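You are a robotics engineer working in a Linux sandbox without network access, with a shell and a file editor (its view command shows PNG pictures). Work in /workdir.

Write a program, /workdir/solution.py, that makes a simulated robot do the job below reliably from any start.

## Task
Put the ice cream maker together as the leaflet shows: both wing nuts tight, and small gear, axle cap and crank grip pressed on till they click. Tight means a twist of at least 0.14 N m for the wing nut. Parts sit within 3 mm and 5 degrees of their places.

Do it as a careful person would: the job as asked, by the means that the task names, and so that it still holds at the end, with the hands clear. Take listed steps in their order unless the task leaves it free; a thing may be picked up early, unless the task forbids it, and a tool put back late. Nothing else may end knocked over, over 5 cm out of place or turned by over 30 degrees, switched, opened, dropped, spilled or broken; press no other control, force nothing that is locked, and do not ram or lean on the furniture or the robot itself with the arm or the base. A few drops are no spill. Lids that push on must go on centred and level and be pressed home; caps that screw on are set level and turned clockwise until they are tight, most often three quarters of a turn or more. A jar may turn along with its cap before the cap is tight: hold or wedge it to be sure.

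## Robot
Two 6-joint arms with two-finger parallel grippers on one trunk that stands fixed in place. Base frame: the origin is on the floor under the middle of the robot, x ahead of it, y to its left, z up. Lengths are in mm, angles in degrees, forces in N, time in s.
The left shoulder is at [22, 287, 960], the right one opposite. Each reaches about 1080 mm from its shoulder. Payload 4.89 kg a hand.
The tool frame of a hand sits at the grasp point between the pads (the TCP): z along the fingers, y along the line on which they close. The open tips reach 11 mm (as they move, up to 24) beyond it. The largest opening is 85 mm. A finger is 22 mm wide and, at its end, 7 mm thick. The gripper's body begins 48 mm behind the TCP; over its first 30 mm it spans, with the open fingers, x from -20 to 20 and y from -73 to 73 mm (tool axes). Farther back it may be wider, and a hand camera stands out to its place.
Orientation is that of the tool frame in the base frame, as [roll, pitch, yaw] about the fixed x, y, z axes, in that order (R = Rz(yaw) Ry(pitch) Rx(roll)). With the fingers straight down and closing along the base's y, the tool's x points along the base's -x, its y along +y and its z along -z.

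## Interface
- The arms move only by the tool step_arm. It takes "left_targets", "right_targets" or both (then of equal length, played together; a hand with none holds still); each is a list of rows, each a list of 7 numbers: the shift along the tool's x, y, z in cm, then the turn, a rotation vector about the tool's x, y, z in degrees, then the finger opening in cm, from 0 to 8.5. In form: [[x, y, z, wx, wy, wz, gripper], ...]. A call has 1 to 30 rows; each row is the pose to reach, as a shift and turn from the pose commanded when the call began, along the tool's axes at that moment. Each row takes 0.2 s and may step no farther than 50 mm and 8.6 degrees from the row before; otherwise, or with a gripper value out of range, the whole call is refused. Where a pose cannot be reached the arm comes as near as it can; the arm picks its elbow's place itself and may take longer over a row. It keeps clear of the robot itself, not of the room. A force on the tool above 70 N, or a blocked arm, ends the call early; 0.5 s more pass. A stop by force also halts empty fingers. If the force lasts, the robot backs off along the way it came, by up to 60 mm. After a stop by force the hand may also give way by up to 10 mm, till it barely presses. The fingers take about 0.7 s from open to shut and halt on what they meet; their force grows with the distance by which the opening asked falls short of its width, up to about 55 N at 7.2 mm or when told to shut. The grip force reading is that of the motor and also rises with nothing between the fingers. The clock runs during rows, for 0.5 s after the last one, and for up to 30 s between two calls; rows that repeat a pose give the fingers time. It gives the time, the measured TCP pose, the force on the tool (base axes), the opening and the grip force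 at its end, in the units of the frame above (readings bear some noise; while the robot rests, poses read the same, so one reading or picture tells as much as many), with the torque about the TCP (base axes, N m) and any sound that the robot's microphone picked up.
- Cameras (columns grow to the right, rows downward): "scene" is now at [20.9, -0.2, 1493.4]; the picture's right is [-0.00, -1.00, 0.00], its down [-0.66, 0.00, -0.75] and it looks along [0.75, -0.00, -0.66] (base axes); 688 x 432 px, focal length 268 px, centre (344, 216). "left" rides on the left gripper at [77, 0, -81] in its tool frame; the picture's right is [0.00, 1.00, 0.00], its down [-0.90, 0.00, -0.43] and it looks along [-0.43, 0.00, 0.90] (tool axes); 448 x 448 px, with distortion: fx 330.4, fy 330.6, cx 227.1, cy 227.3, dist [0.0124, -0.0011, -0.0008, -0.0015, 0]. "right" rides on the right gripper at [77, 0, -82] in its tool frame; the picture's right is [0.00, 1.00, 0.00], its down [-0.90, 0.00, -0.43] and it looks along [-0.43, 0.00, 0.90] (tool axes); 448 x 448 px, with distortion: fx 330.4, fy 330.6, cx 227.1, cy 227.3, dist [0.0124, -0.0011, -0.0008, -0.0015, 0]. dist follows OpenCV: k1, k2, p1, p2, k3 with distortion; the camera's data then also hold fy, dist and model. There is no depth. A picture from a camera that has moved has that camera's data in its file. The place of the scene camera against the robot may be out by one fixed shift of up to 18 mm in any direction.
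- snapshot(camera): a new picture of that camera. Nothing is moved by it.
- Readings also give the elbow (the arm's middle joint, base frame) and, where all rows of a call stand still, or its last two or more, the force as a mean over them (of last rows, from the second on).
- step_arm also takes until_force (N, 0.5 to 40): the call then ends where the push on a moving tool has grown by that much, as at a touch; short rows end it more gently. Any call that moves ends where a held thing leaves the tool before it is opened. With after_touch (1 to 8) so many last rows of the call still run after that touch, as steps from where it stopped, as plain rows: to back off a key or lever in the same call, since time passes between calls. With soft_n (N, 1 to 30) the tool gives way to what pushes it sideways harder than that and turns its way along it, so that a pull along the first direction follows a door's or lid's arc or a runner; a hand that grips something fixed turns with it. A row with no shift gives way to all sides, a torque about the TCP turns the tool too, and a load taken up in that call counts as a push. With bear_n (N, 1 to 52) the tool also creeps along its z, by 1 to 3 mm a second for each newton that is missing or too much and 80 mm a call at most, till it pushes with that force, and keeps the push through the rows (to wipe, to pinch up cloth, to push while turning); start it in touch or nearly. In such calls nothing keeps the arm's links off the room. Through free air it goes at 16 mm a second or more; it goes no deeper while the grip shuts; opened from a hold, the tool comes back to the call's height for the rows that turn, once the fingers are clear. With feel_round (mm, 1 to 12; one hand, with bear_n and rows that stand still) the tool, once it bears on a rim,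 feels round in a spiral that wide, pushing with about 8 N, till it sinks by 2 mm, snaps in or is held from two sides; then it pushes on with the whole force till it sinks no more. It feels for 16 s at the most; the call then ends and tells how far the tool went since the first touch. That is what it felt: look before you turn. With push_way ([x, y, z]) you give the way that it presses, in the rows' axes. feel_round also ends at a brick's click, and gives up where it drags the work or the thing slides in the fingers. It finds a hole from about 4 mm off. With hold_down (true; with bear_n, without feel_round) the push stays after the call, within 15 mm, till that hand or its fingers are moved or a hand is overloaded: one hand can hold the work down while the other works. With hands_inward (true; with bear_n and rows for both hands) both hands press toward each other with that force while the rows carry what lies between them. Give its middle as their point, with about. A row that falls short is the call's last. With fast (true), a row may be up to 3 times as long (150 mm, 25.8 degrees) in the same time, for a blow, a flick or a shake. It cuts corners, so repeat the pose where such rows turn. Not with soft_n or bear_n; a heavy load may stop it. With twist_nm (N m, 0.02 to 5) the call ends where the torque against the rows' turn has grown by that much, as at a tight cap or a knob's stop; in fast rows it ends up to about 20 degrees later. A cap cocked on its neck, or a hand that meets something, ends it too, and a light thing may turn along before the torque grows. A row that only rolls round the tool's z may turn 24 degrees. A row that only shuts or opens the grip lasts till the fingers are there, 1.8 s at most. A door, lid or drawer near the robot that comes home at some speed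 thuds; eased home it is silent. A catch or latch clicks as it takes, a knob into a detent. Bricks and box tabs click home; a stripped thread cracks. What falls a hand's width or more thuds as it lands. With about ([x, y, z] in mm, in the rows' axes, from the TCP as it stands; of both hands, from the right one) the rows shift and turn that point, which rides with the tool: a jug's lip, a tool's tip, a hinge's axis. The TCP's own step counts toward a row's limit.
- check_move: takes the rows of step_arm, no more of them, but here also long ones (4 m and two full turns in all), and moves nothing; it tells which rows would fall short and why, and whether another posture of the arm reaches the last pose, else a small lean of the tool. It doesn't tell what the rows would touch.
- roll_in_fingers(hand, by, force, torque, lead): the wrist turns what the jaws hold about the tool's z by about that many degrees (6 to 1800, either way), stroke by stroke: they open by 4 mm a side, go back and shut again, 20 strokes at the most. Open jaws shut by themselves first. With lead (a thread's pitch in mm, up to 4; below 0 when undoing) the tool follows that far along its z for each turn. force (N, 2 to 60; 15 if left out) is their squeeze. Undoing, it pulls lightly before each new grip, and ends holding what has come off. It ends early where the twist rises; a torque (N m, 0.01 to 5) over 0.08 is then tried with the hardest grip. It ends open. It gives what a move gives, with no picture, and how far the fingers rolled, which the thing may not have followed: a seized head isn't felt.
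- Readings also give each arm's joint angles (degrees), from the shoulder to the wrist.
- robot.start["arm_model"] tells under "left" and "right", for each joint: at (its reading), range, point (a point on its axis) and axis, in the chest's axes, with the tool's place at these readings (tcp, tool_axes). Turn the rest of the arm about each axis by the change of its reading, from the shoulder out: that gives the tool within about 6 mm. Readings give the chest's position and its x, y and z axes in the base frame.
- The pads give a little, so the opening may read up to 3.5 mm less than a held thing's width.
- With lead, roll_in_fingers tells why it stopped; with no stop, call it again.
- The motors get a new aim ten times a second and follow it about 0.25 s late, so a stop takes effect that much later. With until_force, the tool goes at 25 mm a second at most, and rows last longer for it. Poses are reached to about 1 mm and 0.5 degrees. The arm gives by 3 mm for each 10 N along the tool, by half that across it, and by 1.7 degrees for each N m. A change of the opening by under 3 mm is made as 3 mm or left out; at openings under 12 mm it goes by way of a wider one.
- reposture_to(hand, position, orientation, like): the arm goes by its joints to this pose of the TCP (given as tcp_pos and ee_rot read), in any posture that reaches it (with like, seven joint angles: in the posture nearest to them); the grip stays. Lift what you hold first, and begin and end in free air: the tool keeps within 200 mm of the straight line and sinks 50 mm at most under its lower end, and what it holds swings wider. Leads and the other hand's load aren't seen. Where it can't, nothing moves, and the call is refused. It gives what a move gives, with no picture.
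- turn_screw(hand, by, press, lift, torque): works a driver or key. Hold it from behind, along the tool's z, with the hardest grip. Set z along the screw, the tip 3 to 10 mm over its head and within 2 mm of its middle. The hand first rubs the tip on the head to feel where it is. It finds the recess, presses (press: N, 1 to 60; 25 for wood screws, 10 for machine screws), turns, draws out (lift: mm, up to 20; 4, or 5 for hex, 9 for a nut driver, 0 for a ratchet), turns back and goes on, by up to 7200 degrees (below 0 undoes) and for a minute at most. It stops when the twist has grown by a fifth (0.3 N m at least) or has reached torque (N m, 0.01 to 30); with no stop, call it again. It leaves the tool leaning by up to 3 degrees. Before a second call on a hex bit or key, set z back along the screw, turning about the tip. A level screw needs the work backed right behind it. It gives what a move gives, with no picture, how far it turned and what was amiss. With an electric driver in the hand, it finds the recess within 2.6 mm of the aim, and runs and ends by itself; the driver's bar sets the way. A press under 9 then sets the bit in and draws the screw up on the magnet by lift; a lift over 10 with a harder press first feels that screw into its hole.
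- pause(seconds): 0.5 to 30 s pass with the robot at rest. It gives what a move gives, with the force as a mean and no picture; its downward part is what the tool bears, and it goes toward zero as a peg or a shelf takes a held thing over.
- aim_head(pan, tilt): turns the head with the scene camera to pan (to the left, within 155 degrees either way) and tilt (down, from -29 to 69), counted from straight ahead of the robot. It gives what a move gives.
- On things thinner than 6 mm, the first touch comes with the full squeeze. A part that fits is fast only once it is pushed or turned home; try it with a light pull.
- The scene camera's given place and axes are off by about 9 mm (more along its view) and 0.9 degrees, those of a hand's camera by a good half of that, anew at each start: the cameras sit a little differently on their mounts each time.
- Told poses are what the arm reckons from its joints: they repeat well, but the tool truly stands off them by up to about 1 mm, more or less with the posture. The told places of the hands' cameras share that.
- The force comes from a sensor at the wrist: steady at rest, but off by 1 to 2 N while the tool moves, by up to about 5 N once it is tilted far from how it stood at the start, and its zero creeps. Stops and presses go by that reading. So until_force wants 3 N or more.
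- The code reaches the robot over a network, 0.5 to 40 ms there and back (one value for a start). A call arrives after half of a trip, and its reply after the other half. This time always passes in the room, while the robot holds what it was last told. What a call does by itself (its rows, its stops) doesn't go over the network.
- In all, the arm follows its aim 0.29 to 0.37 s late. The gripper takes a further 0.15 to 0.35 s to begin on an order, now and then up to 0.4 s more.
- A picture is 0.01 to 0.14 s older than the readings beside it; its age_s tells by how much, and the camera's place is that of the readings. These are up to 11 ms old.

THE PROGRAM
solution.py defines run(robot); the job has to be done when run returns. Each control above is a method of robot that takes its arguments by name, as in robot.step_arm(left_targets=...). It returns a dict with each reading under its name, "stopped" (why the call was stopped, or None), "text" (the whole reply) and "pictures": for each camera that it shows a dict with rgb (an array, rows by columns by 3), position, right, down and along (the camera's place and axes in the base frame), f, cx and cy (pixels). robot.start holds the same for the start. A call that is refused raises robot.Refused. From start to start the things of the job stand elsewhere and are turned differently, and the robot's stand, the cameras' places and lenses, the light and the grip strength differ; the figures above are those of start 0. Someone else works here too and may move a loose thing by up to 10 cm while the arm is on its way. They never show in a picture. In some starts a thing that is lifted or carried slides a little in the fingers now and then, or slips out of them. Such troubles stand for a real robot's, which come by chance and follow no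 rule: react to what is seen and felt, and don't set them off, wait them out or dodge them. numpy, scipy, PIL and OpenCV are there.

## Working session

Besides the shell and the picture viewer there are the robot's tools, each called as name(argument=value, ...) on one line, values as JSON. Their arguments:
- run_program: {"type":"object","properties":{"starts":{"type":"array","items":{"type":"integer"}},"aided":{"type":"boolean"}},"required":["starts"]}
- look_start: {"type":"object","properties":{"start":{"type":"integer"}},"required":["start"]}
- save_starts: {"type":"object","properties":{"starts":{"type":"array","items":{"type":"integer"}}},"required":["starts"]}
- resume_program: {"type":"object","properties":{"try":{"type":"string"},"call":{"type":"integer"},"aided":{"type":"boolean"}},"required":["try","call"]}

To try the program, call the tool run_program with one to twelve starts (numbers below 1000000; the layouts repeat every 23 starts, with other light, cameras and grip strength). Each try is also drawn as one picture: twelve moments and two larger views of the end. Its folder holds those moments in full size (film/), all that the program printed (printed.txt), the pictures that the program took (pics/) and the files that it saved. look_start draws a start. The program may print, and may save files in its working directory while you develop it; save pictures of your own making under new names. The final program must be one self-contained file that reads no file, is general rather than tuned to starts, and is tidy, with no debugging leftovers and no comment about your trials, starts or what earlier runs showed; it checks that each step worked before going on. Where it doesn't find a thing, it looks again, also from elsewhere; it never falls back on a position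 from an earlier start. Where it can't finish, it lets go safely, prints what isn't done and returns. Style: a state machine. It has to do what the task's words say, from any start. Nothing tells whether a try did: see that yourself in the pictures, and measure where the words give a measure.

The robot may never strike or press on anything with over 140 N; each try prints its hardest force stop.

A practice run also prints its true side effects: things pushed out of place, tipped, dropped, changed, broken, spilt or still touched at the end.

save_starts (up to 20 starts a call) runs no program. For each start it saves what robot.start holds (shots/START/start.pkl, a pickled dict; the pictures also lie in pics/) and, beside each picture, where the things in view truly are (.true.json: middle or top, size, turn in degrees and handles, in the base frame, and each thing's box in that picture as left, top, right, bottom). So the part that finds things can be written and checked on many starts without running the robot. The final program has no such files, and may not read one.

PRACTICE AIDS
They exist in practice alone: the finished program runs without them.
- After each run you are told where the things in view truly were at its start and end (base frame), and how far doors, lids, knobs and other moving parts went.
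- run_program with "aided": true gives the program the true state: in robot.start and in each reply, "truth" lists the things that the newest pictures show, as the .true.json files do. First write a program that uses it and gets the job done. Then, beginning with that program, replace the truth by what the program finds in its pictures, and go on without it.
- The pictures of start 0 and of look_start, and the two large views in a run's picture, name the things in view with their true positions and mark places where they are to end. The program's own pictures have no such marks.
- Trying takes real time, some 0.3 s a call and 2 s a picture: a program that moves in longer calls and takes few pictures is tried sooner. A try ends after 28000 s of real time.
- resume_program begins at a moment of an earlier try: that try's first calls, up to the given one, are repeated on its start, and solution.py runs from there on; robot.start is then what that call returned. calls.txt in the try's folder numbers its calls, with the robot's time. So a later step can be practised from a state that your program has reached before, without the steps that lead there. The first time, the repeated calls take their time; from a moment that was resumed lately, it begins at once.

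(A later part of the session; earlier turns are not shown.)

```bash
cd /workdir && cp dev/keep/final_053.py solution.py && python3 dev/lint.py; wc -l solution.py; ls dev/keep; diff -r dev/src dev/keep/src_053 2>&1 | head; ls
```

```text
2105 solution.py
final_036.py
final_044.py
final_050.py
final_053.py
src_028
src_032
src_035
src_036
src_042
src_044
src_049
src_050
src_053
diff: dev/src: No such file or directory
dev
pics
runs
shots
solution.py
src
start0
```

```bash
cd /workdir && diff -r src dev/keep/src_053 && wc -l src/* && cat src/90_assembly.py
```

```text
    16 src/00_head.py
     7 src/05_dev.py
   150 src/10_geometry.py
    83 src/20_shapes.py
    61 src/25_parts.py
   233 src/30_vision.py
   399 src/40_finding.py
   203 src/55_arms.py
    90 src/60_space.py
   194 src/70_planning.py
   115 src/80_handling.py
   566 src/90_assembly.py
    15 src/99_dev.py
  2132 total
# ---------------------------------------------------------------- the state machine

MOST_SETBACKS = 12  # for each step
TIGHT, FORK_SHUT, FORK_OPEN = 0.24, 17.0, 44.0
MOST_PECKS, MOST_STOPS = 13, 5
BRIDGE_TWISTS = [0, 0.8, -0.8]
MESH_TWISTS = [0, *[side * 1.1 * k for k in range(1, 7) for side in (1, -1)]]


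def likeliest(spots, misses):
    """Which of some spots about a hole's supposed middle is likeliest to be over it, after the misses."""
    holes = lattice((4, 4, 0), 0.25)

    def chances(points):
        return 0.9 / (1 + np.linalg.norm(np.reshape(points, (-1, 1, 3))[..., :2] - holes[:, :2], axis=2) ** 6)

    return np.argmax(chances(spots) @ ((1 + dot(holes, holes)) ** -2 * np.prod(1 - chances(misses), axis=0)))


def cheapest(prices, complaint):
    """Which choice has the least price; it is trouble if none is possible."""
    if not np.isfinite(prices).any():
        raise Trouble(complaint)
    return np.argmin(prices)


class Assembly:
    """Each state is a method that returns the next one; trouble of any kind leads to recover."""

    def __init__(self, robot):
        self.robot, self.crew = robot, Crew(robot)
        self.link, self.scene = self.crew.link, None
        self.step, self.thing, self.hop, self.arm = None, None, None, None
        self.sureness, self.spin, self.helper, self.onward = 0.0, 0.0, None, None
        self.setbacks, self.hops, self.surveys, self.misses, self.given_up = Counter(), Counter(), 0, 0, False

    def run(self):
        state = self.find_table
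        while state:
            log('==', state.__name__, self.step and self.step.title, 'call', CALLS[0], 'time', self.link.readings['time'])  #DEV
            try:
                state = state()
            except Exception as trouble:
                log('!! TROUBLE', repr(trouble), '' if isinstance(trouble, Trouble) else __import__('traceback').format_exc())  #DEV
                print(f'Setback ({self.title()}): {trouble}')
                self.setbacks[self.title()] += 1
                self.onward, hopeful = getattr(trouble, 'onward', None), self.tries_left() > -3 and self.crew.sound()
                state = self.report if self.given_up else self.recover if hopeful else self.give_up

    def title(self):
        return self.step.title if self.step else 'survey'

    def tries_left(self):
        return MOST_SETBACKS - self.setbacks[self.title()]

    # ---- finding

    def find_table(self):
        """Finds the board roughly with the head's camera."""
        picture = self.robot.start['pictures']['scene']
        for pan in (0, 25, -25, None):
            middle, share = spot_board(View(picture, told_pose(picture)))
            if share > 0.45:
                self.scene = self.crew.scene = Scene(frame(middle))
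                return self.survey
            if pan is not None:
                self.robot.aim_head(pan=pan, tilt=42)
                picture = self.link.snapshot('scene')
        return self.report

    def overview(self):
        """Pictures of the whole board; the first ones also serve to calibrate the hands' cameras."""
        views = []
        for arm in self.crew.arms:
            self.arm = arm
            some = self.crew.survey(arm, (0, 25, -25)[self.surveys % 3])
            if not self.surveys:
                arm.correction = calibrate(some)
                for view in some:
                    view.pose = told_pose(view.picture) @ arm.correction
            views += some
        self.surveys += 1
        self.scene.refit_board(views)
        return views

    def least_merit(self):
        """A doubtful find of a lost part counts only once a whole search has shown nothing better."""
        return SURE if self.thing and not self.misses else FOUND

    def survey(self):
        """Looks everywhere for the things that are missing."""
        views, scene = self.overview(), self.scene
        scene.search(views, scene.board[:3, 3], (300, 480), self.least_merit())
        if scene.tub.pose is None or self.step and self.wanted().pose is None:
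            self.misses += 1
            raise Trouble('something is missing')
        scene.tub.pose = frame(scene.tub.pose[:3, 3], turn(UP, wrap(heading(scene.tub.pose[:3, 0]), 180)))
        return self.choose

    def get_bearings(self):
        """Finds the board and the machine anew, as a thing may be gone because all was pushed aside."""
        self.scene.refit_machine(self.overview())
        return self.choose

    def undone(self):
        done = [thing.step for thing in self.scene.things if thing.done] if self.scene else []
        return [step for step in STEPS if step not in done]

    def wanted(self):
        """The part for the step; of two, one in place comes first, then one begun with, then one that is found."""
        things = [t for t in self.scene.things if t.kind.name == self.step.name and t.step in (None, self.step)]
        return min(things, key=lambda t: (t.step is None, t is not self.thing, t.pose is None))

    def choose(self):
        """Takes up the first step of the leaflet that is not done."""
        if self.scene.tub.pose is None:
            return self.survey
        if not self.undone():
            return self.withdraw
        self.step = self.undone()[0]
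        self.thing = self.wanted()
        if self.thing.step:
            return self.check
        return self.seek if self.thing.pose is None else self.look

    def seek(self):
        """Looks for a lost part around its last place, from other sides each time, and then everywhere."""
        if self.thing.last_seen is not None:
            spot = np.append(self.thing.last_seen[:2], BOARD_TOP)
            views = self.crew.views_of(spot, 120, 3, best_lean=(22, 46, 10)[self.misses % 3])
            self.scene.search(views, spot, (150, 150), self.least_merit())
        return self.survey if self.wanted().pose is None else self.choose

    def look(self):
        """Finds the part's pose anew from close by."""
        thing = self.thing
        views = self.crew.views_of(thing.middle, thing.shape.radius, 2 + (len(thing.kind.rests) > 1), thing)
        self.scene.prepare(views, thing)
        fits = [one for ground in self.scene.grounds(thing) for one in (
            match(thing.kind, thing.middle, views, ground), settle_on(thing.kind, thing.pose, views, ground))]
        score, pose = max(fits, key=first)
        log('look', score, show(pose)); note('look', views, [(thing.shape, pose)]); truth(thing)  #DEV
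        self.sureness = agreement(thing.shape, pose, views)
        if score < FOUND or self.sureness < (GLIMPSED if self.step.name in FAINT else SEEN):
            self.scene.doubt(thing)
            raise Trouble('the part is not where it was', self.get_bearings)
        if self.step.name == 'can' and tilt_of(pose) > 60 and mouth_signs(pose, views) < 0:
            pose = turned_over(thing.shape, pose)
            log('turned over', mouth_signs(pose, views))  #DEV
        thing.pose, thing.last_seen, self.misses = pose, None, 0
        return self.plan

    # ---- taking and leaving

    def rest(self):
        """How high the part's foot rests in the machine before it is fastened."""
        return self.step.seat[2] + self.step.proud

    def seat(self):
        """Where the part's foot belongs; the place of the crank grip turns with the wheel."""
        pose = self.scene.tub.pose @ frame(self.step.seat)
        if self.step.name == 'grip':
            pose[:2, 3] = apply(self.scene.built('wheel').pose, (PIN_X, 0, 10))[:2]
        return pose

    def goals(self):
        """The poses in which the part may rest there."""
        return np.array([self.seat() @ frame(UP * self.step.proud, turn(UP, spin)) for spin in self.spins()])

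    def spins(self):
        return range(0, 360, self.step.name != 'nut' and self.thing.kind.period or 15)

    def headroom(self):
        """How high over that rest the part is brought: just over its first gate, but clear of the studs."""
        return max(HOVER, self.step.gates[0][1] + 8) - self.rest()

    def plan(self):
        self.hop = plan_hop(self.crew.space(self.thing), self.crew.arms, self.thing, self.goals(), self.headroom() + 15)
        self.hops[self.step.title] += 1
        log('plan', describe(self.thing), self.hop.price, self.hop.arm.name, 'w', self.hop.width, 'lean', tilt_of(self.hop.start @ self.hop.grasp @ frame(rotation=UPSIDE_DOWN)), 'to', self.hop.landing and show(self.hop.landing[0]))  #DEV
        if not np.isfinite(self.hop.price) or self.hops[self.step.title] > 2 * MOST_SETBACKS:
            self.scene.doubt(self.thing)
            raise Trouble('no grasp suits the part')
        self.arm, self.thing.pose = self.hop.arm, self.hop.start
        return self.pick

    def pick(self):
        arm, thing, hop = self.arm, self.thing, self.hop
        self.crew.travel(arm, backed(thing.pose @ hop.grasp, READY), hop.width + SPARE)
        view = arm.photograph()
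        self.scene.prepare([view], thing)
        score, pose = track(thing.shape, thing.pose, [view], (2, 2, 0.15, 0.7, 0.7, 2), lattice((8, 8, 0), 1))
        log('ready', score, 'of', self.sureness, show(inverse(thing.pose) @ pose)); note('ready', [view], [(thing.shape, pose)]); truth(thing)  #DEV
        if score < 0.5 * self.sureness:
            raise Trouble('the part has moved')
        thing.pose, tool = pose, pose @ hop.grasp
        thing.failed_grasps.append(tool)
        if max(gap(arm.aim, backed(tool, READY))) > 2:
            arm.move(backed(tool, READY))
        if arm.creep(tool, 5, 4.5) > 3:
            raise Trouble('the fingers met something')
        if not self.link.readings['stopped']:
            arm.settle(tool)
        arm.grip(0)
        held = inverse(arm.pose) @ thing.pose
        jaws = held @ hop.grasp
        held = shifted(turned(held, swing(jaws[:3, 1], (0, 1, 0)), jaws[:3, 3]), (0, -jaws[1, 3], 0))
        thing.pose, thing.held, self.link.sounds = None, held, []
        self.make_sure_of_load()
        if arm.shift(UP * 14, 5, until_force=15):
            raise Trouble('the part is caught')
        self.make_sure_of_load()
        return self.set_down if hop.landing else self.line_up

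    def holding(self):
        return 0.4 * self.hop.width < self.arm.width < self.hop.width + 6

    def make_sure_of_load(self):
        if not self.holding():
            raise Trouble('the part is not in the hand')

    def let_go(self):
        """Opens the hand and draws it back; the part stays where it is."""
        arm, thing = self.arm, self.thing
        thing.pose, thing.held = arm.pose @ thing.held, None
        arm.grip(max(self.hop.width, arm.width) + SPARE)
        arm.move(arm.in_reach(backed(arm.aim, READY)), 15)

    def spare_landings(self, space):
        """Where the part may be left after trouble; last comes its old place, unless that holds it upright."""
        start = self.hop.start
        lay_free = apply(start, self.thing.shape.vertices)[:, 2].max() < BOARD_TOP + 85
        return [*landings(space, self.thing.kind, start[:3, :3], anyhow=True), *[(start, start)] * int(lay_free)]

    def set_down(self):
        """Leaves the part on the mat, where a better grasp can be had; with no room there it is built in as it is."""
        arm, thing, hop, space = self.arm, self.thing, self.hop, self.crew.space()
        ways = [hop.landing] if hop.landing else self.spare_landings(space)
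        poses = np.reshape([alike(way[0], thing.kind.period) for way in ways], (-1, 4, 4))
        grasp = hop.grasp if hop.landing else inverse(thing.held)
        prices = tool_prices(space, [arm], poses @ grasp, hop.width, 'leave')[0]
        if not np.isfinite(prices).any():
            return self.line_up
        best = np.argmin(prices + 3 * (np.linalg.norm((poses - hop.start)[:, :3, 3], axis=1) < 1))
        tool = poses[best] @ inverse(thing.held)
        self.crew.travel(arm, shifted(tool, UP * 22))
        self.make_sure_of_load()
        arm.creep(shifted(tool, UP * -3), 2.5, 4)
        log('set down', show(arm.pose @ thing.held))  #DEV
        self.let_go()
        thing.pose = ways[best * len(ways) // len(poses)][1]
        return self.choose if self.tries_left() > 0 else self.withdraw

    # ---- building in

    def sight(self, base):
        """Refits the part in the hand, the machine and the part of it that comes next from a new picture."""
        self.make_sure_of_load()
        view = self.arm.photograph()
        if self.scene.refit_held(self.thing, view) < GLIMPSED and self.step.name not in FAINT:
            raise Trouble('the part sits badly in the hand')
        self.scene.refit_machine([view])
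        if base is not self.scene.tub:
            self.scene.refit_part(base, [view])

    def line_up(self):
        """Holds the part over its place, turned as suits the arm best."""
        for again in range(3):
            tools = self.goals() @ inverse(self.thing.held)
            prices = tool_prices(self.crew.space(), [self.arm], tools, self.hop.width, 'build', self.headroom())[0]
            prices += [gap(tool, self.arm.pose)[1] / (30 if again else 300) for tool in tools]
            best = cheapest(prices, 'this grasp does not suit the machine')
            self.spin, hover = self.spins()[best], shifted(tools[best], UP * self.headroom())
            if again and max(gap(self.arm.pose, hover)) < 5:
                break
            self.crew.travel(self.arm, hover)
            self.sight(self.scene.built(self.step.gates[0][0]))
        return self.insert

    def foot(self):
        """The height of the foot of the part in the hand over the tub's."""
        return (self.arm.pose @ self.thing.held - self.scene.tub.pose)[2, 3]

    def centred(self, base, height, twist=0):
        """The pose of the part with its foot at a height, centred on a part of the machine."""
        tub, spin = self.scene.tub.pose, self.spin + twist
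        if self.step.name == 'wheel':
            spin -= wrap(heading(self.scene.built('gear').pose[:3, 0]) - heading(tub[:3, 0]), 36) * 10 / 28
        if base.kind.name == 'gear':
            spot = (self.arm.pose @ self.thing.held)[:3, 3]
        else:
            spot = apply(base.pose, np.subtract((*self.step.seat[:2], height), base.step.seat if base.step else 0))
        return frame((*spot[:2], tub[2, 3] + height), tub[:3, :3] @ turn(UP, spin))

    def pass_gate(self, base, height, floor):
        """Lowers the part through a gate; where it lands on a rim, it tries the spots around."""
        arm, thing, misses, meshing = self.arm, self.thing, [], base.kind.name == 'gear'
        through, bottom = height - min(7.5, 0.52 * (height - floor)), floor - 4 * (floor < self.rest() + 1)
        twists = MESH_TWISTS if meshing else BRIDGE_TWISTS if self.step.name == 'bridge' else [0]
        if self.foot() > height + 14:
            if arm.creep(self.centred(base, height + 7) @ inverse(thing.held), 5, 5) > 4:
                raise Trouble('the part met something on its way down')
            self.sight(base)
        for attempt, twist in zip(range(MOST_PECKS), itertools.cycle(twists)):
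            if self.foot() < through:
                return
            if attempt in (2, 6) and not meshing:
                arm.shift(UP * 4, 4)
                self.sight(base)
            goal = self.centred(base, max(self.foot(), height + 2.5), twist)
            if gap(goal, arm.pose @ thing.held)[1] > (1 if len(twists) == 1 else 0.45):
                arm.move(goal @ inverse(thing.held))
            off = (arm.pose @ thing.held - goal)[:3, 3]
            steps = lattice((3, 3, 0), 1) * (not meshing) - off.round() * (1, 1, 0)
            tried = [(tool @ thing.held - goal)[:3, 3] for tool, other in misses if other == twist]
            arm.peck(steps[likeliest(off + steps, tried)], max(-off[2].round(), 0), self.foot() - bottom, 4)
            log('peck', attempt, 'off', (arm.pose @ thing.held - goal)[:2, 3], 'foot', self.foot(), 'gate', height)  #DEV
            self.make_sure_of_load()
            misses.append((arm.pose, twist))
            if self.foot() > through and not meshing:
                arm.shift(UP * (through - 2 - self.foot()), 1.5, until_force=10)
                log('  push', (arm.pose @ thing.held - goal)[:2, 3], 'foot', self.foot())  #DEV
        if self.foot() > through:
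            raise Trouble('the part finds no way in')

    def insert(self):
        gates, rest = self.step.gates, self.rest()
        for (name, height), floor in zip(gates, [height + 6 for _, height in gates[1:]] + [rest]):
            self.pass_gate(self.scene.built(name), height, floor)
        if self.foot() > rest + 1.5 or not self.link.readings['stopped']:
            self.arm.shift(UP * (rest - 8 - self.foot()), 2, until_force=6)
        log('seated', self.foot(), 'of', rest)  #DEV
        self.make_sure_of_load()
        self.let_go()
        self.note_in_place(self.thing.pose)
        return self.check

    def note_in_place(self, pose):
        self.thing.pose = upright(frame((*pose[:2, 3], self.scene.tub.pose[2, 3] + self.rest()), pose[:3, :3]))
        self.thing.step, self.thing.last_seen, self.thing.failed_grasps = self.step, None, []

    # ---- fastening

    def steady(self):
        """Has the hand that is farther from the nut hold the bridge's other end, lest the tub turn along."""
        side, pose = -np.sign(self.step.seat[1]), self.scene.built('bridge').pose
        helper = self.arm = self.crew.arms[int(side < 0)]
        tools = pose @ frame(rotation=turn(UP, 90 - 90 * side)) @ BRIDGE_END.poses
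        prices = tool_prices(self.crew.space(), [helper], tools, BRIDGE_END.width + 8, 'take')[0] + BRIDGE_END.prices
        tool = tools[cheapest(prices, 'no hand gets there')]
        log('steady', helper.name, 'price', prices.min(), show(inverse(self.scene.tub.pose) @ tool))  #DEV
        self.crew.travel(helper, backed(tool, READY), BRIDGE_END.width + SPARE)
        self.helper = helper
        if helper.creep(tool, 5, 4.5) > 3:
            raise Trouble('the fingers met something')
        helper.settle(tool)
        helper.grip(BRIDGE_END.width - 5)
        if helper.width < BRIDGE_END.width - 4:
            raise Trouble('the bridge is not in the hand')
        helper.grip(helper.width - 0.5)
        self.arm = self.crew.other(helper)
        return self.screw

    def release_bridge(self):
        helper, self.helper = self.helper, None
        if helper:
            helper.grip(BRIDGE_END.width + SPARE)
            helper.move(helper.in_reach(backed(helper.aim, READY)), 15)

    def fork_point(self):
        return apply(self.scene.built('bridge').pose, (*self.step.seat[:2], 15))

    def screw(self):
        """Turns the nut down by half turns: with the fingers as a loose fork about its wings, at last in a grip."""
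        arm, nut = self.arm, self.thing
        forks = np.array([backed(frame(rotation=tool_axes(heading(self.fork_point() - arm.base), lean)), 22)
                          for lean in range(17)])
        fork = forks[np.argmin(np.minimum(arm.strain(frame(self.fork_point()) @ forks), 99) + 80 * forks[:, 2, 2])]
        start = (heading(nut.pose[:3, 0] @ fork[:3, :3]) + 125) % 180 - 125

        def over_wings(height):
            return arm.in_reach(frame(self.fork_point() + UP * height) @ fork @ frame(rotation=turn(UP, start)))

        def rolled():
            return heading(arm.pose[:3, 0] @ fork[:3, :3])

        self.crew.go(arm, over_wings(35), FORK_OPEN)
        view = arm.photograph()
        self.scene.refit_machine([view])
        self.scene.refit_part(self.scene.built('bridge'), [view])
        arm.move(over_wings(22), rest=0)
        if arm.creep(over_wings(0), 4, 5) > 3:
            raise Trouble('the fingers met something')
        arm.settle(over_wings(0))
        loose_strokes, twist, stops = min(2 * (nut.pose[2, 3] - self.seat()[2, 3]) - 3, 10), 0, 0
        log('screw lean', tilt_of(fork @ frame(rotation=UPSIDE_DOWN)), 'loose', loose_strokes)  #DEV
        for stroke in range(17):
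            slack = arm.reading('ft_torque')[2]
            arm.opening, pace, end = (FORK_SHUT, 23.9, 95) if stroke < loose_strokes else (0, 9.5, 85)
            while rolled() < end - 5 and not twist and stops < 8 * MOST_STOPS:
                if not arm.roll(end - rolled(), pace, twist_nm=0.1):
                    break
                twist, stops = self.tighten(slack), stops + 1
            log('stroke', stroke, 'angle', rolled(), 'twist', twist)  #DEV
            arm.opening = FORK_OPEN
            if twist:
                break
            arm.roll(-95 - end, 23.9)
        nut.fast = twist > TIGHT and stops <= MOST_STOPS
        print(f'The {self.step.title} has borne {twist:.2f} N m.')
        arm.grip(FORK_OPEN)
        arm.shift(UP * 35, 15)
        self.release_bridge()
        if not nut.fast:
            raise Trouble('the nut ran stiffly, so its twist tells nothing' if twist else 'the nut is not tight')
        return self.check

    def tighten(self, slack):
        """Turns on in small steps and gives the twist that the nut has borne, or 0 if it still runs freely."""
        self.arm.opening = 0
        for step in range(13):
            self.arm.roll(3.5, 4)
            twist = self.arm.reading('ft_torque')[2] - slack
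            if twist > TIGHT:
                return twist
            if step > 5 and twist < 0.085:
                break
        return 0

    def press(self):
        """Presses on the part's top with the edge of the fingers, harder and harder, till it clicks."""
        thing, opening = self.thing, 14.0 * (self.step.name == 'gear')
        top = apply(thing.pose, (0, 0, thing.shape.vertices[:, 2].max()))
        edges = [frame(-axes @ (9.5 * np.sign(lean), 0, fingertip(opening)), axes)
                 for lean in range(-52, 53, 8) if abs(lean) > 8 for axes in [tool_axes(way, lean) for way in ROUND]]
        tools = frame(top + UP * 2) @ np.array(edges)
        prices = tool_prices(self.crew.space(thing), self.crew.arms, tools, opening - SPARE, 'take')
        prices += [[gap(tool, arm.pose)[1] / 200 + (arm is not self.arm) for tool in tools] for arm in self.crew.arms]
        hand, best = np.unravel_index(cheapest(prices, 'no hand gets there'), prices.shape)
        touch, arm = shifted(edges[best], top), self.crew.arms[hand]
        self.arm = arm
        self.crew.travel(arm, shifted(touch, UP * 30), opening)
        arm.move(shifted(touch, UP * 8))
        slack = arm.reading('wrist_force')
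        arm.move(shifted(touch, UP * -4), 1.5, until_force=3.5)
        for force in np.linspace(0, self.step.press, 11)[1:]:
            if self.link.heard('snap') or (touch - arm.pose)[2, 3] > self.step.proud + 5:
                break
            arm.bear(self.thrust() * force - (arm.reading('wrist_force') - slack))
        arm.shift(UP * 50, 15)
        if self.link.heard('snap'):
            return self.check
        if self.step.name == 'gear' and thing.fallen:
            thing.pose, thing.step = turned_over(thing.shape, thing.pose), None
            raise Trouble('the gear did not click; it looks alike from both sides and may be upside down', self.plan)
        raise Trouble('the part did not click')

    def thrust(self):
        """The way a pressed part pushes back; the grip is pressed toward the axle lest it lever the cap off."""
        if self.step.name != 'grip':
            return UP
        return UP + 0.35 * self.scene.built('wheel').pose[:3, 0]

    # ---- checking

    def heed_sounds(self):
        """A click tells that the part is fast, and a pop that the axle cap is no longer."""
        if self.step.press and self.link.heard('snap'):
            self.thing.fast = True
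        if self.link.heard('pop') and self.step.name == 'grip':
            cap = self.scene.built('cap')
            cap.fast = cap.done = False
        self.link.sounds = []

    def find_in_machine(self, views):
        """The agreement and the pose of the part at its seat, where it may also sit high or cocked."""
        shape, seat = self.thing.shape, frame(self.seat()[:3, 3], upright(self.thing.pose)[:3, :3])
        turns = set(np.linspace(-0.5, 0.5, 13)[1:] * (self.thing.kind.period % 360))
        self.scene.prepare(views, self.thing)
        score, pose = track(shape, seat, views, (1, 1, 0.5, 1, 1, 3), lattice((3, 3, 6), 1) + UP * 6,
                            spun(seat, UP, turns, seat[:3, 3]))
        if score < 0.4 and not self.thing.fast:
            angles = np.arange(1, 4) * min(15, 300 / shape.radius)
            cocked = [one for axis in circle(1, 8) for one in spun(seat, (*axis, 0), angles, apply(seat, shape.middle))]
            score, pose = track(shape, pose, views, (1, 1, 1, 1, 1, 3), lattice((6, 6, 6), 1.5) + UP * 6, cocked,
                                (0.1, 0.1))
        return score, pose

    def check(self):
        """Looks whether the part sits where it should, and has it fastened if it is not fast yet."""
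        thing, step = self.thing, self.step
        self.heed_sounds()
        views = self.crew.views_of(thing.middle, thing.shape.radius, 2, thing, arm=self.arm, best_lean=46)
        if not self.scene.refit_machine(views):
            raise Trouble('the machine is not where it was', self.get_bearings)
        score, pose = self.find_in_machine(views)
        off = (pose - self.seat())[:3, 3]
        log('check', score, 'off', off, 'tilt', tilt_of(pose), 'yaw', heading(pose[:3, 0])); note('check', views, [(thing.shape, pose)]); truth(thing)  #DEV
        if score > SEEN:
            thing.pose = pose
        if thing.fast and step.name == 'nut' and score > SEEN and off[2] > 4:
            thing.fast = False
            raise Trouble('the nut sticks above its seat')
        if thing.fast:
            thing.done = True
            return self.choose
        if score < SEEN:
            thing.lose(self.seat()[:3, 3])
            raise Trouble('the part is not in the machine')
        if np.hypot(*off[:2]) > 3 or off[2] > step.proud + 2.5 or tilt_of(pose) > 5:
            thing.step, self.sureness = None, score
            raise Trouble('the part is out of place', self.plan)
        if step.name == 'bridge':
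            thing.pose = self.scene.tub.pose @ BRIDGE_SEAT
        thing.done = not step.proud
        return self.choose if thing.done else self.press if step.press else self.steady

    # ---- trouble and the end

    def among_things(self):
        return self.arm is not None and self.arm.pose[2, 3] < BOARD_TOP + 230

    def recover(self):
        """Gets the hand clear and starts the step again; its part is set down, unless the machine holds it safely."""
        arm, thing, onward = self.arm, self.thing, self.onward or self.choose
        self.release_bridge()
        if thing and thing.held is not None:
            pose, self.hop = arm.pose @ thing.held, self.hop._replace(landing=None)
            in_machine = np.hypot(*(pose - self.seat())[:2, 3]) < 12
            if not self.holding():
                thing.lose(apply(pose, thing.shape.middle))
                arm.grip(max(self.hop.width, arm.width) + SPARE)
            elif in_machine and self.foot() < (self.step.gates[0][1] - 6 if self.rest() > 55 else 55):
                self.let_go()
            elif self.among_things() and arm.shift(UP * 35, 5, until_force=15):
                self.let_go()
            else:
                return self.set_down
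            if in_machine:
                self.note_in_place(pose)
                onward = self.check
        if self.among_things():
            arm.move(arm.in_reach(backed(arm.pose, 40)), 10, until_force=15)
        return onward if self.tries_left() > 0 else self.withdraw

    def give_up(self):
        """When even recovering fails: lowers what the hand holds till it rests on something, and lets go."""
        self.given_up = True
        self.release_bridge()
        if self.thing and self.thing.held is not None:
            self.arm.shift(UP * (BOARD_TOP - self.arm.pose[2, 3]), 5, until_force=5)
            self.let_go()
        return self.withdraw

    def withdraw(self):
        self.crew.park(*self.crew.arms)
        return self.report

    def report(self):
        undone = ', '.join(step.title for step in self.undone())
        print(f'Not done: {undone}.' if undone else 'The ice cream maker is put together.')
        return None


def run(robot):
    Assembly(robot).run()
```

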